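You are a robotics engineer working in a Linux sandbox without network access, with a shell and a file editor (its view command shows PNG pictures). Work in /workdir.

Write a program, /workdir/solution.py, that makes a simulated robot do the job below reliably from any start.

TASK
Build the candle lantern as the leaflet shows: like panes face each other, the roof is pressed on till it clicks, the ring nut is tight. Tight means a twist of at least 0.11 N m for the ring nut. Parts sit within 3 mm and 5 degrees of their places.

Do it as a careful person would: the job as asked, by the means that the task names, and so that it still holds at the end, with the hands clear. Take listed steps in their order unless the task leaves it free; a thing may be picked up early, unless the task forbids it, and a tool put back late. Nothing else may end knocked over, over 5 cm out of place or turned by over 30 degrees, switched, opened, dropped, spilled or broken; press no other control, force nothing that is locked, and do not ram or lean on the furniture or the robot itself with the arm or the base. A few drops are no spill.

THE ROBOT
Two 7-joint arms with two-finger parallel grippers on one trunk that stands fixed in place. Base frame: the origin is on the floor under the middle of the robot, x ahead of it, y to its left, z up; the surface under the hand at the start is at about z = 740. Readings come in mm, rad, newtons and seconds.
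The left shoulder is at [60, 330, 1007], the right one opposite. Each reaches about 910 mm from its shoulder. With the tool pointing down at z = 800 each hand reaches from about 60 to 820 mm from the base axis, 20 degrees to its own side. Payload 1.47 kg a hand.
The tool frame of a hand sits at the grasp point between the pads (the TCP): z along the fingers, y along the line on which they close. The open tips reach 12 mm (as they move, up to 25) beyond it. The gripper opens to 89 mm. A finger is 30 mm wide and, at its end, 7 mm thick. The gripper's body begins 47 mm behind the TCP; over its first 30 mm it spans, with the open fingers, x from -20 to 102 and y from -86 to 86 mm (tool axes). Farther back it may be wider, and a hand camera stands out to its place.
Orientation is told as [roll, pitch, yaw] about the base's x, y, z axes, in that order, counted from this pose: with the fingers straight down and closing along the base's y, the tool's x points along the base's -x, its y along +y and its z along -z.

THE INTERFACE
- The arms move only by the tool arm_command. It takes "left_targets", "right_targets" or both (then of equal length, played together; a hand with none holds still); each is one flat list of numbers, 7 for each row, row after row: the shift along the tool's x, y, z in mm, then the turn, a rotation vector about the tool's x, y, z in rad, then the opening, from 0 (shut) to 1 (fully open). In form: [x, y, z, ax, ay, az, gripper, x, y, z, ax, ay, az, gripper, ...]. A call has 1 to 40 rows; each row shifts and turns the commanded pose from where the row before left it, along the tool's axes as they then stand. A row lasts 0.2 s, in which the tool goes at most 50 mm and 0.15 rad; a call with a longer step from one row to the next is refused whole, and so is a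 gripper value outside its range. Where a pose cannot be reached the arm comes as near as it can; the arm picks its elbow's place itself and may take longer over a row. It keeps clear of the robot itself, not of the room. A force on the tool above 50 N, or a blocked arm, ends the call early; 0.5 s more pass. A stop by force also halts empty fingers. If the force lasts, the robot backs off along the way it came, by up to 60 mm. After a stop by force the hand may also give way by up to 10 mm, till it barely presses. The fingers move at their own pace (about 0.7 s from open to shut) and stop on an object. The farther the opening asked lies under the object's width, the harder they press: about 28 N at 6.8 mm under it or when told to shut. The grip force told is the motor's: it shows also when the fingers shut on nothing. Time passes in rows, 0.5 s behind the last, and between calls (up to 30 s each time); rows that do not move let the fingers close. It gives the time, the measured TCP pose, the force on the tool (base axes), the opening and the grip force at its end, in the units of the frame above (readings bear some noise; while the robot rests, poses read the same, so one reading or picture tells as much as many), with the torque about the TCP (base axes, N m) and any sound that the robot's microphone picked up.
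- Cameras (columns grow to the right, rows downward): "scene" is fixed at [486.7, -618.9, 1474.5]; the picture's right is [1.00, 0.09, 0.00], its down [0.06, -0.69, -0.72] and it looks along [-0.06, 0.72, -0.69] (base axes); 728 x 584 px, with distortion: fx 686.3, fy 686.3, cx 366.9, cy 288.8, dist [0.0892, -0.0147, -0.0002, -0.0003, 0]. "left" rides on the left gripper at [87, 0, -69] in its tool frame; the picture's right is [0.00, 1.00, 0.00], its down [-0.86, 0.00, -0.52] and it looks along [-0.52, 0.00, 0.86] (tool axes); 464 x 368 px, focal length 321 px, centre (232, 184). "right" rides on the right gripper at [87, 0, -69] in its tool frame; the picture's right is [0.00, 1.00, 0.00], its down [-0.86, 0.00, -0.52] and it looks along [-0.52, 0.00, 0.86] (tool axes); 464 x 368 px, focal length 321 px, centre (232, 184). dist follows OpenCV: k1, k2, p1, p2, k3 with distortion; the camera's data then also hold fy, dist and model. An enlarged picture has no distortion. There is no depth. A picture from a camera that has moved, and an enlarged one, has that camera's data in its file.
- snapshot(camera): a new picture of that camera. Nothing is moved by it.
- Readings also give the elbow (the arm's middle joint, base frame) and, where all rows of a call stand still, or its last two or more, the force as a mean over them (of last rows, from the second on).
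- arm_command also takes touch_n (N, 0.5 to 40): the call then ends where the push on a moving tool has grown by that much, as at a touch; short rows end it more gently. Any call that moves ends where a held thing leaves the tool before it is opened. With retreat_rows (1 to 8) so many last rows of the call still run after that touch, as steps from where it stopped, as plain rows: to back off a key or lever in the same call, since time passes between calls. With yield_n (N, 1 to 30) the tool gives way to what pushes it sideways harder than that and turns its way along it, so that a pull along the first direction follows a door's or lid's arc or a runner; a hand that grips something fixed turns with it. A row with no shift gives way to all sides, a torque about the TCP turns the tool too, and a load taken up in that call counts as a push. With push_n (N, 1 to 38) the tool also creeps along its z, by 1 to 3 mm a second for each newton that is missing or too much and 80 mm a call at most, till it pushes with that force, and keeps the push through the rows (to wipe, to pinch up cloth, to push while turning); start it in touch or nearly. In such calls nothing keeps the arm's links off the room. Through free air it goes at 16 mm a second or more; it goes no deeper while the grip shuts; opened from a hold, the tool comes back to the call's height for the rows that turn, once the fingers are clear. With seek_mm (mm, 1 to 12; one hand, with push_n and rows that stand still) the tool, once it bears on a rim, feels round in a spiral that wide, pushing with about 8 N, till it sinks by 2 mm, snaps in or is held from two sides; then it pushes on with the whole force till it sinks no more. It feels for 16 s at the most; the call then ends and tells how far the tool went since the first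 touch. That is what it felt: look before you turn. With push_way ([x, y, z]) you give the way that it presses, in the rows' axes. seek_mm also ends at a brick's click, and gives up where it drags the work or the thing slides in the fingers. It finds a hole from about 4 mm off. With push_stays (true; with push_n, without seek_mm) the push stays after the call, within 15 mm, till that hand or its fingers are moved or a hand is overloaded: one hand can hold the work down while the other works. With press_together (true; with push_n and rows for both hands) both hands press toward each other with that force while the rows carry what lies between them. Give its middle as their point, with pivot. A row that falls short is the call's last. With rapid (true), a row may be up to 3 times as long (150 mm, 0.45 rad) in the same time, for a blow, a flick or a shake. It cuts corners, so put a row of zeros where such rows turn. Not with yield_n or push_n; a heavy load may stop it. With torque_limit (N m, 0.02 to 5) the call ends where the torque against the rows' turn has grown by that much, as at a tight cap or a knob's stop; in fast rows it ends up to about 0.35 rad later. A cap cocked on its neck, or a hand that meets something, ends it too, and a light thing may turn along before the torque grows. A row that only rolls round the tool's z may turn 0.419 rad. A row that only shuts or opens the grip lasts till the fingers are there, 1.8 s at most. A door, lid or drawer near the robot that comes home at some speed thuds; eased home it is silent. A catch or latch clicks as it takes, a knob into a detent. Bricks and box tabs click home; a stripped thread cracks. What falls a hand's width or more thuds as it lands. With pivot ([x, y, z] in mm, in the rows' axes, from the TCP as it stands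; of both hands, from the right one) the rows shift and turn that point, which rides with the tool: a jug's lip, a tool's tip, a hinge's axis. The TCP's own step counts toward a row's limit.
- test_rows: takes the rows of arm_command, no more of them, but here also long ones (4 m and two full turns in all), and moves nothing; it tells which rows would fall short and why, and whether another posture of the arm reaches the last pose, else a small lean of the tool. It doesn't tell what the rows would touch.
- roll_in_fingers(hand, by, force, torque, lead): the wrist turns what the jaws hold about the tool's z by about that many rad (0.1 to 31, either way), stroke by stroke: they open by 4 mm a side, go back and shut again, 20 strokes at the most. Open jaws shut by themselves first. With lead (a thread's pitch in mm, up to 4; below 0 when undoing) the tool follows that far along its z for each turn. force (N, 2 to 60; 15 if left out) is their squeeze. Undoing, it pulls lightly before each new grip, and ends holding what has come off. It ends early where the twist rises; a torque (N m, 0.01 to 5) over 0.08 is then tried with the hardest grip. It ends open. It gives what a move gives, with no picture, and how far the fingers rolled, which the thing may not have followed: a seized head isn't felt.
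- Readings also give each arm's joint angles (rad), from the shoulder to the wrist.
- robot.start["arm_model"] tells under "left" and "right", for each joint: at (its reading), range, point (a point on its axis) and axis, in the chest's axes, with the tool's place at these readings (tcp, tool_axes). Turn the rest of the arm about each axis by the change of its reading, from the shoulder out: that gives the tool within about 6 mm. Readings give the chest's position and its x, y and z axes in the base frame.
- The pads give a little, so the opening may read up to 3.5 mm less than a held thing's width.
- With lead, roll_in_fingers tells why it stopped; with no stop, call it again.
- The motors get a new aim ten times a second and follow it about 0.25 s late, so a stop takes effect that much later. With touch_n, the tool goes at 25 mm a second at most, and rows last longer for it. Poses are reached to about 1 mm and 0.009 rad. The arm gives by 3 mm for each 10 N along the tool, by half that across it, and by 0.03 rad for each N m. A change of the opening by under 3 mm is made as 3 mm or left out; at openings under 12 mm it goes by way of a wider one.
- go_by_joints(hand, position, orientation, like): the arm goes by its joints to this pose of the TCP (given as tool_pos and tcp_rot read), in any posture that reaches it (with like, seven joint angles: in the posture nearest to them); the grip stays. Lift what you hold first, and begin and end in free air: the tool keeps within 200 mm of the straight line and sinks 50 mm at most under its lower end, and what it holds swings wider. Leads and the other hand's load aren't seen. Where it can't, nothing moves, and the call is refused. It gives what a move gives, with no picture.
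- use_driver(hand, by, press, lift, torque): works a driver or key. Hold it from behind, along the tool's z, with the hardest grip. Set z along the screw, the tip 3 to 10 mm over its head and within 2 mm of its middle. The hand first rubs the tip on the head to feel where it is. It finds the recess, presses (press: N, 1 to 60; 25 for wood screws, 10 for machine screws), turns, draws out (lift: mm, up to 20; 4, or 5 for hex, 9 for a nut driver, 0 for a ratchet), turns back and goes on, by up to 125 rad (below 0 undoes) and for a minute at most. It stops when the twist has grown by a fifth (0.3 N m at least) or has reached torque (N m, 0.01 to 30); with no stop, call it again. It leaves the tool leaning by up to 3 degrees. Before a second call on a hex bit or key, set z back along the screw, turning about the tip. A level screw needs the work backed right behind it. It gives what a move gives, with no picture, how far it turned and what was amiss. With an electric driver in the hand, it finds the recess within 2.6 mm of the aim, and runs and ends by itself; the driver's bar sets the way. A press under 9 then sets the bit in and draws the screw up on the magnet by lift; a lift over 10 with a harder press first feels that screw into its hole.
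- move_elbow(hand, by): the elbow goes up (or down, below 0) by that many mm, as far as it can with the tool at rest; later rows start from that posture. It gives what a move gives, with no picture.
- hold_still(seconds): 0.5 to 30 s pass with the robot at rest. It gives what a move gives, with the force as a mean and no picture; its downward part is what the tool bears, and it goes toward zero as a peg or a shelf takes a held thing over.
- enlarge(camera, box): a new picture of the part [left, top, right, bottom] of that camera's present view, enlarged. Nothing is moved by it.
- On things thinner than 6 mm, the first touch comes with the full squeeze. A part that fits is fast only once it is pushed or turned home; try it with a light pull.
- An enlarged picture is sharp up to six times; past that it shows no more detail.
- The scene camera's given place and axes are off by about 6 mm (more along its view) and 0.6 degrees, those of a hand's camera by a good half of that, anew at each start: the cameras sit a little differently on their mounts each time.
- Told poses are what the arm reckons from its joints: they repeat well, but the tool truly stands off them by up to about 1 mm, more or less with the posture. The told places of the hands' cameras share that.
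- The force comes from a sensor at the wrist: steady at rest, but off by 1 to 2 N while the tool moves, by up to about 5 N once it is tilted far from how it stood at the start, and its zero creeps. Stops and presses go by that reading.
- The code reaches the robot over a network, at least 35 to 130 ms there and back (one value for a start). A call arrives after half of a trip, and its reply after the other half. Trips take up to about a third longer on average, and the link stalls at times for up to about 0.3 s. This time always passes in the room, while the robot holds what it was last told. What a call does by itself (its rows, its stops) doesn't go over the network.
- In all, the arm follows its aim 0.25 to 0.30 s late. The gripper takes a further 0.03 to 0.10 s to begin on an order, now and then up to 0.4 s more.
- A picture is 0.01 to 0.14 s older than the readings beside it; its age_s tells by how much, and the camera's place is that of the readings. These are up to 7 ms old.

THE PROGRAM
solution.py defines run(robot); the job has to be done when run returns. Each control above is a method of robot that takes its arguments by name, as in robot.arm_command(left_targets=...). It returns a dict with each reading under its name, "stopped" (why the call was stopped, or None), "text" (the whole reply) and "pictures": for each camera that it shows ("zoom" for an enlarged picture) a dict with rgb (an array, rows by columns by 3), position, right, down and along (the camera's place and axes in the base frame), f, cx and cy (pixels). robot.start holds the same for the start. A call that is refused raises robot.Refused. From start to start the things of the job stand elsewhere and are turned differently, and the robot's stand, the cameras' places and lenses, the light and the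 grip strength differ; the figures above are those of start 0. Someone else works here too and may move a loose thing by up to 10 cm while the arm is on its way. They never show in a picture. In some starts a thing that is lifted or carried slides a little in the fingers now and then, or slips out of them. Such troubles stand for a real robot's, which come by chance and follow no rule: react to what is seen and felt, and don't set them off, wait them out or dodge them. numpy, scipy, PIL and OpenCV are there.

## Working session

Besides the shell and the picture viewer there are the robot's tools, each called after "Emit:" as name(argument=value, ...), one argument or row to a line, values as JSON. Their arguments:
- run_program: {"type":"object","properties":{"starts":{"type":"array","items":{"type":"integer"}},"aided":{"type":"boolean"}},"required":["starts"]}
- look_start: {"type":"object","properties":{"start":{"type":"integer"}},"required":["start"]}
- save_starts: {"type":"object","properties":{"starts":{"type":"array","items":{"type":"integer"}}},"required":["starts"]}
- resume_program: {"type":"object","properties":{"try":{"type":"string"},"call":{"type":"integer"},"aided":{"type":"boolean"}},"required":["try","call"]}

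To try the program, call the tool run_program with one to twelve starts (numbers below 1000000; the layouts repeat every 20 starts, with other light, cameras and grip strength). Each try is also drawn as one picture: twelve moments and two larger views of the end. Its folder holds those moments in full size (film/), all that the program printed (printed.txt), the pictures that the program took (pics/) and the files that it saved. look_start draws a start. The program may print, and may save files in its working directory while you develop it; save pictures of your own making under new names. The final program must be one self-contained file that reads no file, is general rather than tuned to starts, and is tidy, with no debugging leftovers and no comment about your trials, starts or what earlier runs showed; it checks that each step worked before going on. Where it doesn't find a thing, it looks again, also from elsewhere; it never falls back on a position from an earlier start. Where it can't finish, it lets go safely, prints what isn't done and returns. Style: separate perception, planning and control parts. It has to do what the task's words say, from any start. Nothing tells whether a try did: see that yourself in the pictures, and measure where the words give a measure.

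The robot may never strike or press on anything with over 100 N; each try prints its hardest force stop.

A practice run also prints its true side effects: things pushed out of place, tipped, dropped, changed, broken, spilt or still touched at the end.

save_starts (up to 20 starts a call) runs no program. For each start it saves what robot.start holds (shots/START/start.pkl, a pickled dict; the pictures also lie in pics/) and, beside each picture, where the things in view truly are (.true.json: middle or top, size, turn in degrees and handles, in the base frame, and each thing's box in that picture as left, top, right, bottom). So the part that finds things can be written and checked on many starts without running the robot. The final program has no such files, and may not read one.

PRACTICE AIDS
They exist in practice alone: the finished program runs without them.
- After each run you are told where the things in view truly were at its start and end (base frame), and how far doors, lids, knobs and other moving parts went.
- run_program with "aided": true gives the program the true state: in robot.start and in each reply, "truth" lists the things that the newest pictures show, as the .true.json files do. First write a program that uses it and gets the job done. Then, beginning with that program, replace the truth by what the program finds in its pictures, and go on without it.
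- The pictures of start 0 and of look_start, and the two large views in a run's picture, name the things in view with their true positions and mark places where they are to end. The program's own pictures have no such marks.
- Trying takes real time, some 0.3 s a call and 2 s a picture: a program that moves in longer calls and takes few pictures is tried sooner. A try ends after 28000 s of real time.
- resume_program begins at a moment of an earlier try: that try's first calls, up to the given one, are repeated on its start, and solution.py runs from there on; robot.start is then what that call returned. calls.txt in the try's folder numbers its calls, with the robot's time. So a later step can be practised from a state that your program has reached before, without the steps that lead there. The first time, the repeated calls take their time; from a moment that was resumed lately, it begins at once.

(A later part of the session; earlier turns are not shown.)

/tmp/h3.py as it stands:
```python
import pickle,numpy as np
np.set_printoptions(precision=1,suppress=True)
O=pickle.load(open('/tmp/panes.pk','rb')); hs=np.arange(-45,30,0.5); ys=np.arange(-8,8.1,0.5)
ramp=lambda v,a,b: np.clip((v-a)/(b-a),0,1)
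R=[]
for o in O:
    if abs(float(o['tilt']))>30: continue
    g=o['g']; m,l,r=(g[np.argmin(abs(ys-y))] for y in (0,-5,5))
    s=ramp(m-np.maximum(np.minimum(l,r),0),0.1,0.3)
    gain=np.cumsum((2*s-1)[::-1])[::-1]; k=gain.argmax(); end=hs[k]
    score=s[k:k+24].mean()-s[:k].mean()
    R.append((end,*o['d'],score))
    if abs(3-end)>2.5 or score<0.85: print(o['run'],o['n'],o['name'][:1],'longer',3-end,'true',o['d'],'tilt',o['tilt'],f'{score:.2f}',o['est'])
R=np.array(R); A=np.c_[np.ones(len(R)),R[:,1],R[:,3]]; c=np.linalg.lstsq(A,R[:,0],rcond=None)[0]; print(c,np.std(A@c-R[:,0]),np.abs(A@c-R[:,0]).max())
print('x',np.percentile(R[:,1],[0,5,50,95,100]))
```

```bash
cd /workdir && cat src/e_plan.py src/f_arm.py
```

```text
# ======================================================================================
# Planning: grasps, seats, clearance and routes
# ======================================================================================

# Width between the pads, opening on approach, heights of the finger tips above the part's lowest point (the deepest
# grasp first), for a lying part the point on its axis over which the hand stands, by how much the width may turn
# out less, and, once one is chosen, the tool's pose in the part's frame.
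Grasp = namedtuple("Grasp", "width opening tips along give on_part", defaults=[0.0, 4.0, None])
GRASPS = {CUP: Grasp(40.1, 58.0, [9.5]), CANDLE: Grasp(34.0, 52.0, [29.0]), PANE: Grasp(3.0, 16.0, [54.0, 70.0], give=1.5),
          ROOF: Grasp(44.0, 64.0, [36.0]), COWL: Grasp(56.1, 72.0, [1.8]), NUT: Grasp(6.2, 30.0, [20.0], give=3.0)}
SIDE_GRASPS = {NUT: Grasp(22.0, 38.0, [2.0], -4.0), CANDLE: Grasp(34.0, 52.0, [8.0], 8.0),
               PANE: Grasp(81.0, FULL_OPENING, [0.0], 30.0)}

CARRY_HEIGHT = 122.0
LOOKING = pose(-80 * Z)
LIFTED = pose(-(CARRY_HEIGHT + 8) * Z)

Plan = namedtuple("Plan", "thing picker grasp builder seat room")


def hover_height(kind):
    """Height of a carried part's foot when it arrives over the frame."""
    return max(SEATS[kind.solid].mouth, 108.0) + 25.0


def stand_off(kind):
    """The step from over the seat to where the hand looks at it: for the stud, the camera goes straight above."""
    return pose((-55 if kind.solid in (COWL, NUT) else 0, 0, 0))


def coming_in(kind):
    """The steps from the hand's last pose in the frame to those it has to reach coming and going."""
    above = pose(-max(hover_height(kind) - SEATS[kind.solid].home, 65.0 if kind.solid is ROOF else 48.0) * Z)
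    return [above, above @ stand_off(kind)]


def cloud(points):
    """Points all over the box that holds the given ones."""
    low, high = points.min(0), points.max(0)
    spacing = max(9.0, (high - low).min() / 5)
    grid = np.array(list(itertools.product(*(np.linspace(a, b, 2 + int((b - a) / spacing)) for a, b in zip(low, high)))))
    return grid[np.any((grid == low) | (grid == high), axis=1)]


def hand_pieces(opening):
    """Bounds of the fingers, the knuckles, the body, the camera on its strut, the box on the back and the wrist."""
    knuckle = 55 + 0.36 * opening
    return finger_tips(opening).pieces + finger_roots(opening).pieces + [
        block(-20, 20, -knuckle, knuckle, -77, -42), block(-34, 36, -55, 55, -170, -77),
        block(74, 108, -17, 17, -96, -60), block(30, 80, -8, 8, -125, -80), block(-56, -30, -17, 17, -117, -80),
        block(-55, 55, -55, 55, -280, -170)]


@cache
def hand_cloud(opening):
    return np.vstack([cloud(piece) for piece in hand_pieces(opening)])


def clearance(points, bodies, least=60.0):
    """The least distance between the points and the (solid, pose) pairs, if under `least`; negative where they overlap."""
    for solid, at in bodies:
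        local = carry(inverse(at), points)
        near = np.all((local > solid.points.min(0) - least) & (local < solid.points.max(0) + least), axis=1)
        if near.any():
            least = min(least, solid.distance(local[near]).min())
    return least


def from_above(thing, grasp, point, heading, tips, lean=0.0):
    """The grasp over a point, at that heading, with the tips that high on the part and the hand leant toward its camera."""
    height = thing.lowest + tips + 13 * np.sin(lean)
    tool = tool_pose((point[0], point[1], height), heading, -lean * Y) @ pose((-20 * lean, 0, -finger_reach(grasp.width)))
    return grasp._replace(on_part=inverse(thing.pose) @ tool)


def grasps_of(thing):
    """The grasps after which a part can be built in. A lying one gets its top on the camera's side."""
    grasp, axis = (SIDE_GRASPS if thing.lying else GRASPS)[thing.kind.solid], thing.pose[:3, 2]
    headings = ([np.arctan2(-axis[1], -axis[0])] if thing.lying else
                yaw_of(thing.pose) + np.arange(0, 2 * np.pi, thing.kind.symmetry or np.pi / 12))
    return [from_above(thing, grasp, thing.pose[:3, 3] + grasp.along * axis, heading, tips)
            for tips in grasp.tips for heading in headings]


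def rough_grasps_of(thing):
    """Grasps from any side, leant for room or reach, that will do to move a part. It may turn in them."""
    usual = (SIDE_GRASPS if thing.lying else GRASPS)[thing.kind.solid]
    tips = 0.0 if thing.lying else usual.tips[0]
    points, grasps = carry(thing.pose, thing.kind.solid.points), []
    points = points[points[:, 2] >= thing.lowest + tips]
    for heading in yaw_of(thing.pose) + np.arange(0, 2 * np.pi, np.pi / 12):
        seen = points @ turn(heading * Z)
        width, middle = np.ptp(seen[:, 1]).round(), turn(heading * Z) @ (seen.min(0) + seen.max(0)) / 2
        grasp = Grasp(width, min(width + 15, FULL_OPENING), [tips], give=width - usual.width + 4)
        grasps += [from_above(thing, grasp, middle, heading, tips, lean) for lean in (0.0, 0.17, 0.34)]
    return [grasp for grasp in grasps if grasp.width < FULL_OPENING - 6]


def pose_in_hand(kind):
    """Where an upright part sits in the tool frame when it was taken as planned."""
    grasp = GRASPS[kind.solid]
    return inverse(tool_pose((grasp.tips[0] + finger_reach(grasp.width)) * Z, 0.0))


def between_pads(kind, in_hand):
    """A part's pose in the tool frame once the pads have closed on it, centred and, if upright, counted from the usual yaw."""
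    axes = in_hand[:3, :3]
    if axes[2, 2] < -0.99:
        yaw = yaw_of(inverse(pose_in_hand(kind)) @ in_hand)
        axes = pose_in_hand(kind)[:3, :3] @ turn((wrap(yaw, np.pi / 2) if kind.solid is ROOF else 0.0) * Z)
    return pose(in_hand[:3, 3] * (1, 0, 1), axes)


def seats_of(kind, bench, arm):
    """The poses in the frame to which an arm may bring a part; the nut's leaves the wrist all its room for screwing."""
    if kind.solid is not NUT:
        return bench.open_seats(kind)
    heading = arm.bearing(bench.frame.pose) + arm.side * 3.1 + 2.0
    return [upright(0, 0, SEATS[NUT].home, heading - yaw_of(bench.frame.pose))]


def room_for(tool, opening, bodies):
    return clearance(carry(tool, hand_cloud(opening)), bodies)


def merit(arm, tool, steps, opening, bodies):
    """Room round the hand counts most, then an easy posture. The poses those steps away have to be in reach too."""
    stretch, wound = max(arm.stretch(tool @ step) for step in steps), arm.wrist_turn(tool)
    if stretch > arm.REACH or not 0.15 < wound < 5.6:
        return -np.inf
    room = np.interp(room_for(tool, opening, bodies), (-15, 0, 3, 8, 22), (-120, -25, 15, 40, 54))
    return room - 1.5 * abs(wound - 1.2) - stretch / 60 - max(stretch - 660, 0) / 6


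def best_of(options):
    """The few best of some (merit, option) pairs, without those that are out of reach."""
    return sorted((entry for entry in options if np.isfinite(entry[0])), key=lambda entry: -entry[0])[:3]


def picks_for(arm, thing, grasps, bodies):
    """(merit, grasp) for the best ways in which an arm takes a part; a deep and straight grasp counts for more."""
    tools = [thing.pose @ grasp.on_part for grasp in grasps]
    deepest = min(tool[2, 3] for tool in tools)
    return best_of((merit(arm, tool, [LIFTED], grasp.opening, bodies) - (tool[2, 3] - deepest) - 35 * abs(tool[2, 0]), grasp)
                   for tool, grasp in zip(tools, grasps))


def plans_for(arms, bench, thing, instead_of=None):
    """(merit, plan) for the ways to build a part in, best first. A lying part changes hands to get upright."""
    kind, plans = thing.kind, []
    bodies, surroundings = bench.bodies(thing, instead_of), bench.surroundings(thing, instead_of)
    for picker, other in (arms, arms[::-1]):
        builder = other if thing.lying else picker
        places = best_of((merit(builder, bench.frame.pose @ seat @ inverse(pose_in_hand(kind)), coming_in(kind),
                                GRASPS[kind.solid].opening, surroundings), seat) for seat in seats_of(kind, bench, builder))
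        for first, grasp in picks_for(picker, thing, grasps_of(thing), bodies):
            room = room_for(thing.pose @ grasp.on_part, grasp.opening, bodies)
            plans += [(first + second, Plan(thing, picker, grasp, builder, seat, room)) for second, seat in places]
    return sorted(plans, key=lambda entry: -entry[0])


def free_spots(arms, bench, thing):
    """The middles of a few bare patches of table, well within both arms' reach, with room for a part and a hand."""
    hull = ConvexHull(bench.table).equations
    radius = np.linalg.norm((carry(thing.pose, thing.kind.solid.points) - thing.middle)[:, :2], axis=1).max()
    grid = [np.array((x, y, TABLE + 10)) for x in range(240, 660, 20) for y in range(-300, 301, 20)
            if (hull @ (x, y, 1)).max() < -15]
    rooms = [clearance(spot[None], bench.bodies(thing), radius + 60) - radius for spot in grid]

    def worth(entry):
        spot, room = entry
        return min(room, 15) * 10 + room - max(arm.stretch(tool_pose(spot, 0.0)) for arm in arms) / 5

    spots = []
    for spot, room in sorted(zip(grid, rooms), key=worth, reverse=True):
        if not spots or (room > 12 and all(np.linalg.norm(spot - other) > 70 for other in spots)):
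            spots.append(spot)
    return spots[:4] or [thing.middle]


def plan_relay(arms, bench, thing):
    """(arm, grasp, new pose) to move a part that cannot well be built in from where it is, or None."""
    grasps, bodies, options = grasps_of(thing) + rough_grasps_of(thing), bench.bodies(thing), []
    picks = [(arm, *pick) for arm in arms for pick in picks_for(arm, thing, grasps, bodies)]
    for spot, yaw in itertools.product(free_spots(arms, bench, thing), np.arange(8) * np.pi / 4):
        at = shifted(turned(thing.pose, thing.middle, yaw), (*(spot - thing.middle)[:2], TABLE - thing.lowest))
        for onward, _ in plans_for(arms, bench, Thing(thing.kind, at), instead_of=thing)[:1]:
            options += [(first + merit(arm, at @ grasp.on_part, [LIFTED], grasp.opening, bodies) + onward, (arm, grasp, at))
                        for arm, first, grasp in picks]
    return next((relay for _, relay in best_of(options)), None)


def resting_place(arms, bench, hold):
    """Where to put a held part away: back where it was found, or upright on a free spot."""
    if hold.origin is not None:
        return hold.origin
    spot = free_spots(arms, bench, Thing(hold.kind, np.eye(4)))[0]
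    return upright(spot[0], spot[1], TABLE, hold.arm.bearing(pose(spot)) + hold.arm.side * 1.2)


def view_from_above(arm, thing):
    """A tool pose that has the camera straight over a part; for a far part the hand turns so as to spare the arm."""
    tools = [tool_pose((0, 0, 0), arm.bearing(thing.pose) + arm.side * wound, (0, 0.3, 0)) for wound in (0.6, 1.6, 2.6)]
    views = [shifted(tool, thing.middle + 260 * Z - carry(tool, CAMERA_MOUNT[:3, 3])) for tool in tools]
    return min(views, key=lambda view: max(arm.stretch(view), 660))


def meeting_pose(giver):
    """Where a hand holds out a lying part, its top pointing up and toward the other hand."""
    return tool_pose((400, 0, 990), giver.side * np.pi / 2, (0, 0.916, 0))


def taking_over(taker, hold):
    """The tool pose that takes a held-out part upright, clear of the hand that holds it."""
    kind = hold.kind
    giver = [(Solid([piece]), hold.arm.measured()) for piece in hand_pieces(hold.grasp.width)]
    tools = [hold.pose @ upright(0, 0, 0, yaw) @ inverse(pose_in_hand(kind)) for yaw in QUARTERS[::2 if kind.symmetry else 1]]
    return max(tools, key=lambda tool: merit(taker, tool, [LOOKING], GRASPS[kind.solid].opening, giver))


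def route(arm, goal, opening, bodies):
    """Waypoints up, across and down to the goal; the way across clears any loose thing, and the given bodies."""
    start = arm.aim
    cargo = [carry(arm.hold.in_hand, cloud(arm.hold.kind.solid.points))] if arm.hold else []
    points = np.vstack([hand_cloud(opening)] + cargo)
    level = shifted(goal, (start[2, 3] - goal[2, 3]) * Z)
    swept = np.vstack([carry(at, points) for at in arm.arc(level) + arm.trace([level], 40.0, 0.4)]) - start[2, 3] * Z

    def room(height):
        return clearance(swept + height * Z, bodies, 25.0)

    lowest = max(TABLE + CARRY_HEIGHT - swept[:, 2].min(), min(start[2, 3], goal[2, 3]))
    heights = np.arange(lowest, max(lowest, 1100) + 1, 5.0)
    height = next((height for height in heights if room(height) > 20), None) or max(heights, key=room)
    return [shifted(at, max(height - at[2, 3], 0) * Z) for at in (start, goal)] + [goal]


# ======================================================================================
# Control: the arms
# ======================================================================================

class Setback(Exception):
    """A step did not work out; the message says what was seen or felt."""


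class Link:
    """The line to the robot; keeps the newest readings and the sounds heard."""

    def __init__(self, robot):
        self.robot = robot
        self.reading = robot.start
        self.sounds = []

    def call(self, control, **arguments):
        try:
            reply = getattr(self.robot, control)(**arguments)
        except self.robot.Refused as refusal:
            raise Setback(f"the robot refused {control}: {refusal}") from refusal
        if "left_tool_pos" in reply:
            self.reading = reply
        self.sounds += [reply["heard"]] if reply.get("heard") else []
        return reply


class Hold:
    """A part in a hand: its pose in the tool frame, and the pose in which this hand found it on the table."""

    def __init__(self, arm, kind, grasp, in_hand):
        self.arm, self.kind, self.grasp = arm, kind, grasp
        self.in_hand = between_pads(kind, in_hand)
        self.origin = None

    @property
    def pose(self):
        return self.arm.measured() @ self.in_hand

    @property
    def firm(self):
        """Whether the fingers stand as wide as the part is."""
        return -self.grasp.give < self.arm.width - self.grasp.width < 2

    def tool_for(self, at):
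        return at @ inverse(self.in_hand)

    def measure(self):
        fit = measure_in_hand(self.arm.eye, self.kind, self.in_hand)
        if fit.quality > 0.4:
            self.in_hand = fit.pose


class Arm:
    """Moves one hand through poses. The robot's rows are relative, so the commanded pose is kept here."""
    REACH = 728.0
    WRIST = np.array([0.0, 0.0, -300.0])
    STIFFNESS = np.array([4.0, 4.0, 2.2])

    def __init__(self, link, hand):
        self.link, self.hand = link, hand
        self.side = 1 if hand == "left" else -1
        self.shoulder = np.add(link.reading["chest position"], link.reading["arm_model"][hand]["point"][0])
        self.aim = self.measured()
        self.heading = heading_and_lean(self.aim)[0]
        self.opening = FULL_OPENING
        self.hold = None
        self.eye = Eye(link, self)
        self.tare()

    # ---- readings

    def read(self, name):
        return self.link.reading[f"{self.hand}_{name}"]

    def measured(self):
        return pose(self.read("tool_pos"), Rotation.from_euler("xyz", self.read("tcp_rot")).as_matrix() @ TOOL_DOWN)

    @property
    def width(self):
        return self.read("grip_width")

    def tare(self):
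        self.unloaded = np.r_[self.read("contact_force"), self.read("ft_torque")]

    def load(self):
        """Force and torque on the tool beyond those in free air."""
        return np.r_[self.read("contact_force"), self.read("ft_torque")] - self.unloaded

    # ---- what the arm can do

    def bearing(self, tool):
        """The direction from the shoulder to the wrist, seen from above."""
        offset = carry(tool, self.WRIST) - self.shoulder
        return np.arctan2(offset[1], offset[0])

    def stretch(self, tool):
        """Distance from the shoulder to the wrist."""
        return np.linalg.norm(carry(tool, self.WRIST) - self.shoulder)

    def wrist_turn(self, tool):
        """How far the wrist is wound up from its stop at this pose, roughly."""
        return 2.7 + wrap(self.side * (heading_and_lean(tool)[0] - self.bearing(tool)) - 2.7)

    def arc(self, goal):
        """About where a move by the joints leads: the wrist goes round the shoulder, and the hand swings on it."""
        def polar(tool, heading):
            x, y, z = carry(tool, self.WRIST) - self.shoulder
            return np.hypot(x, y), np.arctan2(y, x), z, heading, *heading_and_lean(tool)[1]

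        ends = polar(self.aim, self.heading), polar(goal, self.bearing(goal) + self.side * self.wrist_turn(goal))
        return [tool_pose(self.shoulder + turn(bearing * Z) @ (radius, 0, z), heading, lean) @ pose(-self.WRIST)
                for radius, bearing, z, heading, *lean in np.linspace(*ends, 24)]

    def trace(self, goals, step, swing):
        """Poses along straight moves through the goals, turning the way round that spares the wrist its stop."""
        poses, heading = [self.aim], self.heading
        for goal in goals:
            start, lean = poses[-1][:3, 3], heading_and_lean(poses[-1])[1]
            way, leaning = goal[:3, 3] - start, heading_and_lean(goal)[1] - lean
            turning = self.bearing(goal) + self.side * self.wrist_turn(goal) - heading
            if abs(wrap(turning)) < 0.3 and np.linalg.norm(way[:2]) < 100:
                turning = wrap(turning)
            count = int(np.ceil(max(np.linalg.norm(way) / step, (abs(turning) + np.linalg.norm(leaning)) / swing, 1e-3)))
            poses += [tool_pose(start + share * way, heading + share * turning, lean + share * leaning)
                      for share in np.arange(1, count + 1) / count]
            heading += turning
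        return poses[1:]

    def rows(self, poses):
        """Rows through the poses, rounded as the robot rounds them, and the poses that these lead to."""
        targets, reached = [], [self.aim]
        for goal in poses:
            change = inverse(reached[-1]) @ goal
            shift, swing = change[:3, 3].round(1), turn_vector(change).round(4)
            targets += [*shift.tolist(), *swing.tolist(), min(1.0, self.opening / FULL_OPENING)]
            reached.append(reached[-1] @ pose(shift, turn(swing)))
        return {f"{self.hand}_targets": targets}, reached[1:]

    def can_reach(self, goal):
        targets, _ = self.rows(self.trace([goal], 250.0, 0.8))
        text = self.link.call("test_rows", **targets)["text"]
        return "fall short" not in text or "another posture of the arm reaches" in text

    # ---- moving

    def retarget(self, aim):
        self.aim = aim
        self.heading += wrap(heading_and_lean(aim)[0] - self.heading)

    def play(self, poses, **options):
        """Goes through poses, one a row. Returns why that ended early, or None."""
        for first in range(0, len(poses), 40):
            targets, rows = self.rows(poses[first:first + 40])
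            reply = self.link.call("arm_command", **targets, **options)
            reason = reply["stopped"] or ("the arm fell short" if "short by" in reply["text"] else None)
            if reason:
                here = self.measured()
                rows = rows[:1 + int(np.argmin([sum(np.multiply(apart(row, here), (1, 50))) for row in rows]))] + [here]
            for row in rows:
                self.retarget(row)
            if reason:
                return self.heed(reason)
        return None

    @staticmethod
    def heed(reason):
        if "left the tool" in reason:
            raise Setback("the part slipped out of the fingers")
        return reason

    def arrive(self, reason):
        """Ends a move through free air, for which any reason to stop is a setback."""
        if reason:
            raise Setback(f"the {self.hand} hand was stopped on its way ({self.heed(reason)})")
        self.tare()
        distance, angle = apart(self.aim, self.measured())
        if distance > 1.5 or angle > 0.015:
            self.retarget(self.measured())

    def move(self, *goals, step=45.0, swing=0.14, opening=None):
        """Moves through free air."""
        if opening is not None:
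            self.opening = opening
        self.arrive(self.play(self.trace(goals, step, swing) + [goals[-1]]))

    def pinpoint(self, goal, point, tolerance):
        """Brings a point of the tool over its place in the goal.

        The arm steps by whole millimetres from where it stands, so it comes in anew till it happens to end close.
        """
        self.move(goal, step=20.0)
        for attempt in range(5):
            error = carry(self.measured(), point) - carry(goal, point)
            if np.linalg.norm(error[:2]) < tolerance + 0.06 * attempt:
                break
            self.retarget(shifted(self.aim, 0.5 * error))
            self.move(shifted(goal, turn(2.4 * attempt * Z) @ (4.5, 0, 3.5)), goal)

    def feel(self, goal, force, step):
        """Moves toward a pose till the push has grown by `force`. Tells whether something was met."""
        start, way = self.aim, goal[:3, 3] - self.aim[:3, 3]
        reason = self.play(self.trace([goal], step, 0.05), touch_n=force)
        if reason and "row's line" in reason:
            self.retarget(shifted(start, way * (way @ (self.aim - start)[:3, 3]) / (way @ way + 1e-9)))
        return reason is not None

    def press(self, force, until=lambda: False):
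        """Bears down, a little more at a time, till the push is `force` or `until` holds."""
        for _ in range(25):
            missing = force - self.load()[2]
            if missing < 0.5 or until():
                break
            deeper = shifted(self.aim, -np.clip(missing / self.STIFFNESS[2], 1.0, 3.0) * Z)
            self.play(self.trace([deeper], 1.5, 0.05) + [deeper])

    def relax(self, force=2.5):
        """Gives way till the hand bears on nothing with more than that force."""
        for _ in range(5):
            if np.linalg.norm(self.load()[:3]) < force:
                break
            easier = shifted(self.aim, self.load()[:3] / self.STIFFNESS)
            self.play(self.trace([easier], 5.0, 0.05) + [easier])
        self.retarget(self.measured())

    def held_down(self):
        """Pulls up lightly, and tells whether that is resisted."""
        start = self.measured()[2, 3]
        for _ in range(10):
            if self.load()[2] < -2.2 or self.measured()[2, 3] > start + 3.5:
                break
            self.play([shifted(self.aim, 1.5 * Z)] * 2)
        return self.load()[2] < -2.2

    def seek(self, force):
        """Feels round in a spiral for the hole or peg that the held part has missed."""
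        self.play([self.aim] * 5, push_n=force, seek_mm=5.0)
        self.retarget(self.measured())
        self.relax()

    def spin(self, angle, axis, swing, pitch=0.0, **options):
        """Turns clockwise about the vertical through `axis`, sinking by `pitch` mm a turn. Tells whether it was stopped."""
        angles = np.linspace(0, angle, 1 + int(np.ceil(abs(angle) / swing)))[1:]
        poses = [shifted(turned(self.aim, axis, -a), -pitch * a / (2 * np.pi) * Z) for a in angles]
        return self.play(poses + poses[-1:], **options) is not None

    def grip(self, opening):
        self.opening = opening
        self.play([self.aim] * 2)

    def swing(self, goal):
        """Goes to a pose by the joints, into a posture with the elbow up. Long straight moves would let it drift outward."""
        orientation = Rotation.from_matrix(goal[:3, :3] @ TOOL_DOWN).as_euler("xyz")
        like = [-self.side * self.bearing(goal), 0.0, 0.0, 2.0, 0.0, 1.2, self.wrist_turn(goal) - np.pi]
        try:
            reply = self.link.call("go_by_joints", hand=self.hand, position=goal[:3, 3].tolist(),
                                   orientation=orientation.tolist(), like=[float(angle) for angle in like])
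        except Setback:
            return self.move(goal, step=30.0)
        self.heading = self.bearing(self.measured()) + self.side * (self.read("joint angles")[6] + np.pi)
        self.retarget(self.measured() if reply["stopped"] else goal)
        self.arrive(reply["stopped"])
```

```bash
cd /workdir && cat src/g_job.py
```

```text
# ======================================================================================
# Control: getting about, looking round and handling parts
# ======================================================================================

class Hands:
    """Both arms, and what they do with any part."""
    # x, y to the arm's own side, z, heading, lean and opening for wide pictures, in rounds
    VIEWS = [[(370, 330, 1120, 0.22, 0.26, 14.0), (370, 130, 1120, 0.0, 0.26, FULL_OPENING)],
             [(330, 430, 1100, 0.6, 0.1, FULL_OPENING), (480, 230, 1100, 0.0, 0.2, FULL_OPENING),
              (290, 120, 1080, -0.3, 0.3, FULL_OPENING)]]

    def __init__(self, link, bench):
        self.bench = bench
        self.arms = [Arm(link, hand) for hand in HANDS]

    @staticmethod
    def rest_pose(arm):
        return tool_pose((340, arm.side * 460, 1020), arm.side * 0.7, (0, 0.25, 0))

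    def get_ready(self, arm):
        """Brings an arm to its rest and calibrates its camera on its own fingers."""
        outside = arm.aim[1, 3] - np.clip(arm.aim[1, 3], -480, 480)
        if outside:
            arm.play([shifted(arm.aim, -way * Y) for way in np.linspace(0, outside, 2 + int(abs(outside) / 40))])
        arm.swing(self.rest_pose(arm))
        shots = [(arm.eye.shoot(box), arm.width) for box in ((0, 215, 193, 368), (271, 215, 464, 368))]
        arm.grip(36.0)
        arm.grip(36.0)
        arm.eye.mount = calibrate(shots + [(arm.eye.shoot((116, 184, 348, 368)), arm.width)]).pose

    def travel(self, arm, goal, opening=None):
        opening = arm.opening if opening is None else opening
        up, across, down = route(arm, goal, max(opening, arm.opening), self.bench.bodies())
        if apart(arm.aim, up)[0] > 1:
            arm.move(up, step=30.0)
        distance, angle = apart(up, across)
        if distance < 80 and angle < 0.3:
            return arm.move(across, down, step=30.0, opening=opening)
        arm.swing(across)
        if apart(across, down)[0] > 1 or opening != arm.opening:
            arm.move(down, step=30.0, opening=opening)

    def park(self, arm):
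        if apart(arm.aim, self.rest_pose(arm))[0] > 20:
            self.travel(arm, self.rest_pose(arm))

    def make_way_for(self, arm):
        for other in self.arms:
            if other is not arm:
                self.park(other)

    def survey(self):
        """Looks the table over with both hands' cameras, and from further places while something is missing."""
        pictures = []
        for views in self.VIEWS:
            for arm in self.arms:
                self.make_way_for(arm)
                for x, y, z, heading, lean, opening in views:
                    self.travel(arm, tool_pose((x, arm.side * y, z), arm.side * heading, (0, lean, 0)), opening)
                    pictures.append(arm.eye.look())
            if read_bench(pictures, self.bench):
                break
        for thing in self.bench.loose_ones(self.bench.wanted()[0]):
            if (thing.lying or len(thing.kind.rests) > 1) and not thing.in_lantern:
                self.examine(thing)

    def examine(self, thing):
        """Looks closely at how a part rests, as it may have been dropped."""
        arm = min(self.arms, key=lambda arm: arm.stretch(thing.pose))
        self.make_way_for(arm)
        self.travel(arm, view_from_above(arm, thing), FULL_OPENING)
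        fit = measure_dropped(arm.eye, thing, self.bench.bodies(thing))
        if fit.quality > GOOD_FIT:
            thing.pose = fit.pose

    @staticmethod
    def close_on(arm, thing, grasp):
        hold = Hold(arm, thing.kind, grasp, inverse(arm.measured()) @ thing.pose)
        arm.grip(max(grasp.width - grasp.give - 5, 0.0))
        if not hold.firm:
            raise Setback(f"the fingers closed to {arm.width:.1f} mm, not on the {thing.kind.name}")
        arm.hold = hold
        return hold

    @staticmethod
    def let_go(arm):
        arm.relax()
        arm.hold = None
        arm.grip(arm.width + 15)

    def take(self, arm, thing, grasp):
        """Measures a loose part from close by and closes on it."""
        aside = 30 if thing.kind.solid is PANE and not thing.lying else 0
        self.travel(arm, thing.pose @ grasp.on_part @ LOOKING @ pose(aside * Y), FULL_OPENING if aside else max(grasp.opening, 55))
        fit = measure_thing(arm.eye.look_at(*thing.body, 14), thing, self.bench.bodies(thing))
        if fit.quality < GOOD_FIT:
            raise Setback(f"the {thing.kind.name} is not seen where it was")
        thing.pose = fit.pose
        tool = thing.pose @ grasp.on_part
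        arm.move(shifted(tool, 50 * Z), opening=grasp.opening)
        if arm.feel(tool, 5.0, 5.0) and apart(arm.measured(), tool)[0] > 2.5:
            raise Setback(f"the fingers met something on their way to the {thing.kind.name}")
        if grasp.tips == [0.0]:
            arm.feel(shifted(tool, -12 * Z), 3.0, 1.0)
            arm.move(shifted(arm.measured(), (finger_advance(grasp.width) - finger_advance(grasp.opening) - 0.5) * Z))
        hold = self.close_on(arm, thing, grasp)
        hold.origin = hold.pose
        self.bench.loose.remove(thing)
        return hold

    def put_down(self, hold, at):
        arm, tool = hold.arm, hold.tool_for(at)
        self.travel(arm, shifted(tool, 45 * Z))
        if not arm.feel(shifted(tool, 6 * Z), 5.0, 4.0):
            arm.feel(shifted(tool, -12 * Z), 4.0, 1.0)
        self.let_go(arm)
        self.bench.loose.append(Thing(hold.kind, at))

    def hand_over(self, hold, taker):
        """Passes a part that was picked up lying to the other hand, which then has it upright."""
        giver, grasp = hold.arm, GRASPS[hold.kind.solid]
        self.travel(giver, meeting_pose(giver))
        hold.measure()
        tool = taking_over(taker, hold)
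        self.travel(taker, tool @ pose((0, 0, -70)), grasp.opening)
        if taker.feel(tool, 4.0, 5.0):
            raise Setback(f"the {taker.hand} hand met something on its way to take over the {hold.kind.name}")
        taken = self.close_on(taker, Thing(hold.kind, hold.pose), grasp)
        giver.hold = None
        giver.grip(hold.grasp.opening)
        giver.move(giver.aim @ pose((0, 0, -60)))
        self.park(giver)
        return taken

    def clear(self):
        """Puts back what is still held and parks both hands, from wherever a step left them."""
        for arm in self.arms:
            arm.grip(arm.opening)
            if arm.hold and not arm.hold.firm:
                arm.hold = None
        for arm in sorted(self.arms, key=lambda arm: arm.hold is not None):
            if apart(arm.aim, self.rest_pose(arm))[0] > 20:
                arm.relax() if arm.hold else self.let_go(arm)
                arm.play(arm.trace([arm.aim @ pose((0, 0, -50))], 15.0, 0.1))
            if arm.hold:
                self.put_down(arm.hold, resting_place(self.arms, self.bench, arm.hold))
            self.park(arm)


# ======================================================================================
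# Control: the job
# ======================================================================================

class Builder:
    TRIES = 4
    SETBACKS = 6
    PITCH = 1.0
    TWIST = 0.22

    def __init__(self, robot):
        self.link, self.bench = Link(robot), Bench()
        self.hands = Hands(self.link, self.bench)

    # ---- fetching a part

    def workable(self, plan):
        """Asks the robot whether its arms can follow a plan."""
        kind, pick = plan.thing.kind, plan.thing.pose @ plan.grasp.on_part
        place = self.bench.frame.pose @ plan.seat @ inverse(pose_in_hand(kind))
        self.hands.make_way_for(plan.picker)
        if not plan.picker.can_reach(pick @ LIFTED):
            return False
        self.hands.make_way_for(plan.builder)
        return all(plan.builder.can_reach(place @ step) for step in coming_in(kind))

    def choose(self, name):
        """The best plan for a part of that name that the arms can follow, or None."""
        things = self.bench.loose_ones(name)
        if not things or not self.bench.frame:
            raise Setback(f"the {'frame' if things else name} is not found")
        things = [thing for thing in things if thing.in_lantern] or things
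        plans = sorted((entry for thing in things for entry in plans_for(self.hands.arms, self.bench, thing)),
                       key=lambda entry: -entry[0])
        return next((plan for _, plan in plans[:12] if self.workable(plan)), None)

    def bring_into_the_open(self, thing):
        """Moves a part to a free spot, if that can be done; a pane cannot be stood on the table."""
        relay = (thing.lying or thing.kind.solid is not PANE) and plan_relay(self.hands.arms, self.bench, thing)
        if relay:
            arm, grasp, at = relay
            self.hands.make_way_for(arm)
            hold = self.hands.take(arm, thing, grasp)
            self.hands.put_down(hold, at @ grasp.on_part @ hold.in_hand)
            self.hands.survey()

    def fetch(self, name):
        """Gets a part of that name upright into a hand that reaches the frame. Returns the hold and its seat."""
        plan = self.choose(name)
        if plan is None or plan.room < 5:
            self.bring_into_the_open(plan.thing if plan else self.bench.loose_ones(name)[0])
            plan = self.choose(name)
        if plan is None:
            raise Setback(f"no hand can bring the {name} to the frame")
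        hold = self.hands.take(plan.picker, plan.thing, plan.grasp)
        return (hold if plan.builder is plan.picker else self.hands.hand_over(hold, plan.builder)), plan.seat

    # ---- setting it in

    def tool_at(self, hold, seat, height):
        """The tool pose that has the part over its seat with its foot that high in the frame."""
        return hold.tool_for(self.bench.frame.pose @ shifted(seat, (height - seat[2, 3]) * Z))

    def excess(self, hold):
        """How far a held part stands above its home."""
        return (hold.pose - self.bench.frame.pose)[2, 3] - SEATS[hold.kind.solid].home

    def sight(self, hold, reach):
        """Measures the part in the fingers and the lantern below it. Returns how far the lantern was off."""
        hold.measure()
        if hold.kind.solid in (COWL, NUT):
            fit = measure_stud(hold.arm.eye, self.bench)
        else:
            fit = measure_lantern(hold.arm.eye, self.bench, [(hold.kind.solid, hold.pose)], reach)
        if fit.quality < GOOD_FIT:
            raise Setback("the lantern is not seen where it was")
        distance, angle = apart(fit.pose, self.bench.frame.pose)
        self.bench.frame.pose = fit.pose
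        return distance + 50 * angle

    def line_up(self, hold, seat):
        arm, solid = hold.arm, hold.kind.solid
        mouth, hover = SEATS[solid].mouth, hover_height(hold.kind)
        self.hands.travel(arm, self.tool_at(hold, seat, hover) @ stand_off(hold.kind))
        if self.sight(hold, 6.0) > 3 or hover > mouth + 40:
            arm.move(self.tool_at(hold, seat, mouth + 18) @ stand_off(hold.kind), step=20.0)
            self.sight(hold, 2.0)
        arm.pinpoint(self.tool_at(hold, seat, mouth + 13), hold.in_hand[:3, 3], 0.7 if solid in (PANE, ROOF) else 0.45)

    def lower(self, hold, seat):
        """Sinks a lined-up part, slowly at the mouth and near home, till it bears on something."""
        home, mouth = SEATS[hold.kind.solid]
        for height, force, step in ((mouth - 6, 4.0, 1.0), (home + 8, 8.0, 4.0), (home - 12, 5.0, 1.0)):
            goal = self.tool_at(hold, seat, height)
            if goal[2, 3] < hold.arm.aim[2, 3] and hold.arm.feel(goal, force, step):
                return True
        return False

    def settle(self, hold, missed_before):
        """Tells whether a loose-fitting part is home; one that missed before is helped the last bit of its way."""
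        arm, solid = hold.arm, hold.kind.solid
        if missed_before and solid is not COWL and 2.0 < self.excess(hold) < 85:
            arm.press(14.0)
            arm.relax()
        if missed_before and solid is not PANE and self.excess(hold) > 2.6:
            arm.seek(6.0)
        return -8.0 < self.excess(hold) < (14.0 if solid is PANE else 2.6)

    def click_home(self, hold, missed_before):
        """Presses the roof on till it is heard to snap, or at least holds against a pull."""
        def clicked():
            return any(word in sound for sound in self.link.sounds for word in ("snap", "click"))

        if self.excess(hold) > 6:
            return False
        hold.arm.press(43.0, until=clicked)
        hold.arm.press(15.0)
        hold.arm.relax()
        return clicked() or (self.excess(hold) < 1.5 and hold.arm.held_down())

    def catch_thread(self, hold, axis):
        """Gives the nut its first turn under a light push. Tells whether it has caught."""
        arm = hold.arm
        arm.hold = None
        arm.press(3.0)
        arm.spin(4.0, axis, 0.14, self.PITCH)
        if not arm.held_down():
            arm.hold = hold
            return False
        arm.relax(1.0)
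        return True

    def run_down(self, arm, angle, axis, near_end):
        """Turns the nut on, bearing down so that the lantern stays put; slowly near the end. Tells whether it got stiff."""
        push, swing = (11.0, 0.05) if near_end else (6.0, 0.12)
        arm.press(push)
        stiff = arm.spin(angle, axis, swing, self.PITCH, torque_limit=0.06)
        arm.relax(1.5)
        return stiff

    def tighten(self, arm, axis):
        """Turns on in small steps while bearing down firmly. Returns the twist reached."""
        arm.press(18.0)
        twists = [0.0]
        while len(twists) < 30 and min(twists[-2:]) < self.TWIST:
            arm.spin(0.03, axis, 0.015)
            twists.append(arm.load()[5])
        arm.relax()
        return min(twists[-2:])

    def screw_on(self, hold, missed_before):
        """Runs the nut down the stud by half turns and tightens it."""
        arm = hold.arm
        if missed_before:
            arm.seek(6.0)
        axis = hold.pose[:2, 3]
        if not self.catch_thread(hold, axis):
            return False
        stroke_end = arm.heading
        for stroke in range(26):
            if arm.heading < stroke_end + 0.3:
                arm.grip(46.0)
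                arm.spin(-np.pi, axis, 0.14)
                arm.grip(0.0)
                if not hold.firm:
                    raise Setback("the fingers did not close on the nut's ring")
            if self.run_down(arm, arm.heading - stroke_end, axis, stroke >= 9):
                twist = self.tighten(arm, axis)
                if twist > 0.7 * self.TWIST:
                    hold.measure()
                    if self.excess(hold) > 4 and stroke < 7:
                        raise Setback("the nut has jammed before it is down on the cowl")
                    print(f"The ring nut is tightened to {twist:.2f} N m.")
                    return True
        raise Setback("the nut does not get tight")

    def set_in(self, hold, seat):
        """Builds a held part in; where it is blocked, lifts it, looks again and tries anew."""
        finish = {ROOF: self.click_home, NUT: self.screw_on}.get(hold.kind.solid, self.settle)
        for attempt in range(self.TRIES):
            self.line_up(hold, seat)
            self.link.sounds.clear()
            if self.lower(hold, seat) and finish(hold, attempt > 0):
                self.bench.built.append((hold.kind, seat))
                self.hands.let_go(hold.arm)
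                return
            hold.arm.relax()
        raise Setback(f"the {hold.kind.name} does not go home")

    # ---- the whole job

    def build(self):
        for arm in self.hands.arms:
            self.hands.get_ready(arm)
        setbacks, surveyed = [], False
        while self.bench.wanted():
            try:
                if not surveyed:
                    self.hands.clear()
                    self.hands.survey()
                    surveyed = True
                self.set_in(*self.fetch(self.bench.wanted()[0]))
            except Setback as setback:
                setbacks.append(len(self.bench.built))
                if setbacks.count(setbacks[-1]) == self.SETBACKS:
                    raise
                print(f"Looking again, as {setback}.")
                surveyed = False


def run(robot):
    builder = Builder(robot)
    for step in (builder.build, builder.hands.clear):
        try:
            step()
        except Setback as setback:
            print(f"Stopped, as {setback}.")
    wanted = builder.bench.wanted()
    print(f"Not done: {', '.join(wanted)}." if wanted else "The lantern is built.")
```

```bash
cd /workdir && cat dev/h3.py dev/h4.py dev/e35.py dev/dbg.py dev/e31.py dev/ed.py
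```

```text
exec(open('/workdir/dev/t3.py').read().split("if __name__")[0])
import os
def drops():
    for run in sorted(glob.glob('runs/042_*'),key=lambda r:int(r.split('start')[1])):
        D=[pickle.load(open(f,'rb')) for f in sorted(glob.glob(run+'/drop*.pk'))]
        if not D: continue
        S=shots(run)
        for st,col in zip(D,('orange','green')):
            s=[d for d in S if d['n']>st['n']][:11]; T={}
            for d in s[:10]: T.update({tuple(t['centre']):t for t in d['truth'] if col in t['name']})
            odd=[t for t in T.values() if t['tilt']>5 or abs(t['centre'][2]-792)>2 and abs(t['centre'][2]-798)>1]
            yield run,st,col,s,odd
if __name__=='__main__':
    ims=[]
    for run,st,col,s,odd in drops():
        if not odd: continue
        p=picture_of(run,s[10]); u,v=p.project([odd[0]['centre']])[0]
        im=cv2.getRectSubPix((255*(np.clip(p.rgb,0,255)/255)**.7).astype(np.uint8),(230,230),(u,v)).copy()
        cv2.putText(im,f"{run.split('start')[1]}{col[0]} t{odd[0]['tilt']}",(3,14),0,.5,(255,255,0),1,cv2.LINE_AA); ims.append(im)
    while len(ims)%7: ims.append(ims[0]*0)
    cv2.imwrite('view/a.png',np.vstack([np.hstack(ims[i:i+7]) for i in range(0,len(ims),7)])[:,:,::-1])
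exec(open('/workdir/dev/h3.py').read().split("if __name__")[0])
def ratios(pictures,rack):
    slots=[rack@pose((0,y,RACK_FLOOR)) for y in RACK_SLOTS]; votes,weights=np.zeros((4,2)),np.zeros(4); upper=Solid([block(-36,36,-1.5,1.5,25,90)]); top=np.zeros((4,2))
    for p in pictures:
        Ls=[p.likeness(c) for c in('orange','green')]; covers=[p.silhouette(PANE,s) for s in slots]
        for k,s in enumerate(slots):
            own=(p.silhouette(upper,s)>0)&~np.any(covers[:k]+covers[k+1:],axis=0)&(p.hidden==0)
            votes[k]+=[L[own].sum() for L in Ls]; weights[k]+=own.sum()
    return slots,votes/np.maximum(weights,1)[:,None],weights
def report(tag,pics,S,rack):
    T={tuple(t['centre']):t for d in S for t in d['truth'] if 'pane' in t['name']}
    slots,r,w=ratios(pics,rack)
    for s,rr,ww in zip(slots,r,w):
        m=carry(s,PANE.middle); real=[t for t in T.values() if np.linalg.norm((t['centre']-m)[:2])<12 and abs(t['centre'][2]-m[2])<11 and abs(t['centre'][1]-m[1])<6]
        (R if real else F).append((round(rr.max(),2),tag,int(ww)))
R,F=[],[]
for run,st,col,s,odd in drops():
    report(run[5:]+col[0],[picture_of(run,d) for d in s[:4]],s[:10],st['rack'])
for run in sorted(glob.glob('runs/041_*')+glob.glob('runs/038_*')+glob.glob('runs/034_*')):
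    S=shots(run); st=pickle.load(open(sorted(glob.glob(run+'/state*.pk'))[0],'rb')); s=[d for d in S if d['n']<=st['n'] and 'box' not in d['args']][:4]
    report(run[5:],[picture_of(run,d) for d in s],s,st['rack'])
print('real',len(R),sorted(R)[:12]); print('phantom',len(F),sorted(F)[::-1][:12])
# panes are let go beside their slot or on the way; pictures only
def _run(robot):
    b=Builder(robot); H=b.hands; B=b.bench
    for arm in H.arms: H.get_ready(arm)
    H.survey(); rng=np.random.default_rng(int(abs(B.frame.pose[0,3]*1000)))
    B.built+=[(KINDS[n],upright(0,0,SEATS[KINDS[n].solid].home)) for n in ORDER[:2]]
    for name in ('orange pane','green pane'):
        second=rng.random()<.5
        if second: b.set_in(*b.fetch(name))
        hold,seat=b.fetch(name); arm=hold.arm; near=rng.random()<.5
        if near: arm.move(shifted(arm.aim,48*Z),step=20.); arm.move(shifted(arm.aim,[rng.uniform(-3,3),rng.choice([-1,1])*rng.uniform(3,8),0]))
        else:
            goal=b.tool_at(hold,seat,hover_height(hold.kind)); up,across,down=route(arm,goal,16.,B.bodies()); arm.move(up,step=30.)
            P=arm.arc(across); H.travel(arm,shifted(p:=P[rng.integers(2,20)],(up[2,3]-p[2,3])*Z)); arm.move(shifted(arm.aim,-20*Z))
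        arm.hold=None; arm.grip(12.); arm.grip(12.); arm.move(shifted(arm.aim,90*Z))
        _pk.dump(_state(b),open(f'drop{LOG.n:04d}.pk','wb')); T={}
        for views in H.VIEWS:
            for a in H.arms:
                H.make_way_for(a)
                for x,y,z,heading,lean,opening in views:
                    H.travel(a,tool_pose((x,a.side*y,z),a.side*heading,(0,lean,0)),opening); a.eye.look()
                    T.update({tuple(t['centre']):t for t in LOG.truth if name.split()[0] in t['name']})
        odd=[t for t in T.values() if t['tilt']>0.5 or abs(t['centre'][2]-792)>2 and abs(t['centre'][2]-798)>1]
        _print(name[0],'2nd' if second else '1st','near' if near else 'way',[((np.array(t['centre'])-B.rack.pose[:3,3]).round().tolist(),t['yaw'],t['tilt']) for t in odd])
        for t in odd[:1]:
            th=Thing(KINDS[name],pose(np.array(t['centre'])-PANE.middle)); a=min(H.arms,key=lambda a:a.stretch(th.pose)); H.make_way_for(a); H.travel(a,view_from_above(a,th),FULL_OPENING); a.eye.look()
        B.built.append((hold.kind,seat))
        if name[0]=='o' and not second: B.built.append((hold.kind,B.open_seats(hold.kind)[0]))
import pickle as _pk, time as _time, sys as _sys
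class Dbg:
    """development only: logs every call"""
    def __init__(s,r):
        s.r=r; s.start=r.start; s.Refused=r.Refused; s.f=open('log.txt','w'); s.n=0; s.last=r.start; s.arms=[]; s.truth=None
        _pk.dump({k:v for k,v in r.start.items() if k!='pictures'},open('start.pkl','wb'))
        global LOG; LOG=s
    def say(s,*a): s.f.write('      # '+' '.join(str(x) for x in a)+'\n'); s.f.flush()
    def __getattr__(s,name):
        if name.startswith('_') or name in('k',): raise AttributeError(name)
        def f(**k):
            try: r=getattr(s.r,name)(**k)
            except s.Refused as e: s.say('REFUSED',name,str(e)[:200]); raise
            s.n+=1
            hs=[h for h in('left','right') if h+'_targets' in k or k.get('hand')==h]
            opt={a:b for a,b in k.items() if not a.endswith('_targets') and name!='go_by_joints'}
            if 'left_tool_pos' in r: s.last=r
            known=('stopped','text','t','truth','pictures','chest position','chest axes')
            extra={a:b for a,b in r.items() if a not in known and not a.startswith(('left_','right_','stopped in')) and 'allow' not in a and 'cx and cy' not in a and a!='taken'}
            line=f"{s.n} {r.get('t','')} {name} {opt if opt else ''}"
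            for h in hs:
                line+=f" {h[0].upper()}x{len(k.get(h+'_targets',[]))//7}"
                if h+'_tool_pos' in r: line+=f" {r[h+'_tool_pos']} {r[h+'_tcp_rot']} F{r[h+'_contact_force']} T{r[h+'_ft_torque']} w{r[h+'_grip_width']}/{r[h+'_finger_force']} q{[round(v,1) for v in r[h+'_joint angles'][::2]]}"
            for h,sg in(('left',1),('right',-1)):
                if h in hs and h+'_elbow' in r and sg*r[h+'_elbow'][1]>480: line+=f' ELBOW {r[h+"_elbow"][1]}'
            if r.get('stopped'): line+=f" STOP {r['stopped'].replace('the force on the tool changed by as much as was asked','touch').split('; the commanded')[0]}"
            if extra: line+=f" {extra}"
            s.f.write(line+'\n'); s.f.flush()
            if name in('snapshot','enlarge'):
                s.truth=r.get('truth')
                _pk.dump(dict(reading={a:b for a,b in s.last.items() if a not in('pictures','text','truth','arm_model')},truth=r.get('truth'),args=k,pic={a:b for a,b in list(r['pictures'].values())[0].items() if a!='rgb'}),open(f'p{s.n:03d}.pkl','wb'))
            return r
        return f
np.set_printoptions(precision=2,suppress=True,linewidth=200)
_run=run; _fit=fit_outlines
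def _overlay(p,so,at0,at,hid):
    im=(255*(np.clip(p.rgb,0,255)/255)**.7).astype(np.uint8).copy()
    im[hid>0]=(im[hid>0]*.75+np.array([0,0,50])).astype(np.uint8)
    for a,c in ((at0,(255,0,255)),(at,(0,255,255))):
        for q in outline(p,so,a,hid)[1]: cv2.circle(im,(int(q[0]*16),int(q[1]*16)),8 if a is at0 else 12,c,-1,cv2.LINE_AA,4)
    return im
def fit_outlines(sightings,at,colour,spread,reach,about=None,tolerance=0.35):
    f=_fit(sightings,at,colour,spread,reach,about,tolerance)
    if sightings[0][0].tint is not None:
        fr=_sys._getframe(1); who=fr.f_code.co_name
        if who=='fit': who='measure_in_hand' if 'down' in fr.f_locals else 'measure_thing'
        ab=pose(at[:3,3]) if about is None else about; d=inverse(ab)@f.pose@inverse(at)@ab
        LOG.say(f'fit {who} {colour} q{f.quality:.2f} n{f.count} d{d[:3,3]} r{np.degrees(turn_vector(d))} at{f.pose[:3,3]} yaw{np.degrees(yaw_of(f.pose)):.1f}')
        im=np.hstack([_overlay(p,so,at,f.pose,h) for p,so,h in sightings[:4]])
        cv2.putText(im,f'{LOG.n} {who[8:]} q{f.quality:.2f}',(4,16),0,.55,(255,255,0),1,cv2.LINE_AA); LOG.k=LOG.__dict__.get('k',0)+1
        cv2.imwrite(f'fit_{LOG.n:04d}_{LOG.k:03d}.jpg',im[:,:,::-1],[1,85])
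    return f
def _wrap(cls,name,after=None,before=None):
    old=getattr(cls,name)
    def new(*a,**k):
        if before: before(*a,**k)
        r=old(*a,**k)
        if after: after(r,*a,**k)
        return r
    setattr(cls,name,new)
def _true(kind,near):
    key={'orange pane':'orange','green pane':'green'}.get(kind.name,kind.name)
    T=[t for t in LOG.truth or [] if key in t['name']]
    return min(T,key=lambda t:np.linalg.norm(t['centre']-near)) if T else None
def _measured(r,h):
    nom=h.__dict__.setdefault('first',h._before); tool=h.arm.measured(); mid=h.kind.solid.middle
    s=f'HELD {h.kind.name} est d{(carry(h.in_hand,mid)-carry(nom,mid)).round(1)} r{np.degrees(turn_vector(h.in_hand[:3,:3]@nom[:3,:3].T)).round(1)}'
    t=_true(h.kind,carry(h.pose,mid))
    if t: s+=f" | true d{(carry(inverse(tool),t['centre'])-carry(nom,mid)).round(1)} tilt {t['tilt']} yaw {np.degrees(wrap(np.radians(t['yaw'])-yaw_of(tool@nom),np.pi/2)):.0f}"
    LOG.say(s)
_wrap(Hold,'measure',_measured,lambda h:setattr(h,'_before',h.in_hand.copy()))
def _state(b):
    return dict(n=LOG.n,frame=b.bench.frame and b.bench.frame.pose,rack=b.bench.rack and b.bench.rack.pose,leaflet=b.bench.leaflet and (b.bench.leaflet[0].pieces,b.bench.leaflet[1]),loose=[(t.kind.name,t.pose) for t in b.bench.loose],
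        built=[(k.name,s) for k,s in b.bench.built],table=b.bench.table,arms=[dict(aim=a.aim,heading=a.heading,opening=a.opening,mount=a.eye.mount,tint=a.eye.tint,lens={k:v for k,v in a.eye.lens.items() if k!='rgb'}) for a in b.hands.arms])
def _fetching(b,name):
    LOG.say('=====',name,'cpu',round(_time.process_time())); _pk.dump(_state(b),open(f'state{LOG.n:04d}.pk','wb'))
_wrap(Builder,'fetch',None,_fetching)
def _chosen(r,b,things):
    if r is None: return LOG.say('PLAN none')
    a=r.picker; g=r.thing.pose@r.grasp.on_part; p=b.bench.frame.pose@r.seat@inverse(pose_in_hand(r.thing.kind))
    LOG.say(f'PLAN {r.thing.kind.name} {a.hand}>{r.builder.hand} wound {a.wrist_turn(g):.1f}/{r.builder.wrist_turn(p):.1f} room {r.room:.0f}/{room_for(p,GRASPS[r.thing.kind.solid].opening,b.bench.surroundings(r.thing)):.0f}')
_wrap(Builder,'choose',_chosen)
for _n in('lower','settle','click_home','catch_thread'):
    _wrap(Builder,_n,(lambda n:lambda r,b,h,*a:LOG.say(f'STEP {n} {h.kind.name} {r} excess {b.excess(h):.1f} xy {(inverse(b.bench.frame.pose@a[0])@h.pose)[:2,3].round(1) if n=="lower" else ""} load {h.arm.load()}'))(_n))
_wrap(Builder,'tighten',lambda r,b,*a:LOG.say('STEP tighten',round(r,2)))
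_wrap(Arm,'seek',lambda r,a,f:LOG.say('STEP seek'))
_wrap(Hands,'survey',lambda r,h:LOG.say('SURVEY',h.bench.frame and h.bench.frame.middle.round(0),bool(h.bench.rack),bool(h.bench.leaflet),[(t.kind.name+'!'*t.in_lantern+'_'*int(t.lying),*t.middle.round(0).astype(int).tolist()) for t in h.bench.loose]))
_print=print
def print(*a,**k): _print(f'[{LOG.n}]',*a,**k); LOG.say('PRINT',*a)
def run(robot):
    import traceback
    try: _run(Dbg(robot))
    except Exception:
        t=traceback.format_exc(); open('error.txt','w').write(t); t=t.strip().split('\n'); m=[l.strip()[-40:] for l in t if l.startswith('  File')][-3:]; print(m,t[-1][-150:])
        for h in HANDS+('scene',): LOG.snapshot(camera=h)
# parts are toppled once on a free spot
_dropped=set(); _set_in=Builder.set_in; WHICH=(1,2,5,8)
def _toppling(b,hold,seat):
    key=len(b.bench.built)
    if key in _dropped or key not in WHICH: return _set_in(b,hold,seat)
    _dropped.add(key); arm=hold.arm; so=hold.kind.solid; H=b.hands
    rng=np.random.default_rng(int(abs(b.bench.frame.pose[0,3]*7))+key)
    spot=free_spots(H.arms,b.bench,Thing(KINDS['roof'],np.eye(4)))[0]
    if so is NUT: H.put_down(hold,upright(spot[0],spot[1],TABLE,arm.bearing(pose(spot))+arm.side*1.2))
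    else:
        head=arm.bearing(pose(spot))+arm.side*rng.uniform(.8,2.6); lean=(0,.75,0) if so is CANDLE else (.5*rng.choice([-1,1]),0,0)
        tool=tool_pose((0,0,0),head,lean); P=carry(tool@hold.in_hand,so.points); ax=(tool@hold.in_hand)[:3,2]*(1,1,0); ax/=np.linalg.norm(ax)
        foot=P[P[:,2]<P[:,2].min()+.5].mean(0); tool=shifted(tool,np.r_[spot[:2],TABLE+2]-foot-ax*(20 if so is CANDLE else 46))
        H.travel(arm,tool); arm.hold=None; arm.grip(80.); arm.move(arm.aim@pose((0,0,-90)),step=20.)
    LOG.say('DROPPED',hold.kind.name)
    raise Setback('test drop')
Builder.set_in=_toppling
def sub(f,a,b):
    f='/workdir/'+f; s=open(f).read(); assert s.count(a)==1,(f,s.count(a),a); open(f,'w').write(s.replace(a,b))
def between(f,a,b,new):
    f='/workdir/'+f; s=open(f).read(); i=s.index(a); j=s.index(b,i) if b else len(s); open(f,'w').write(s[:i]+new+s[j:])
```

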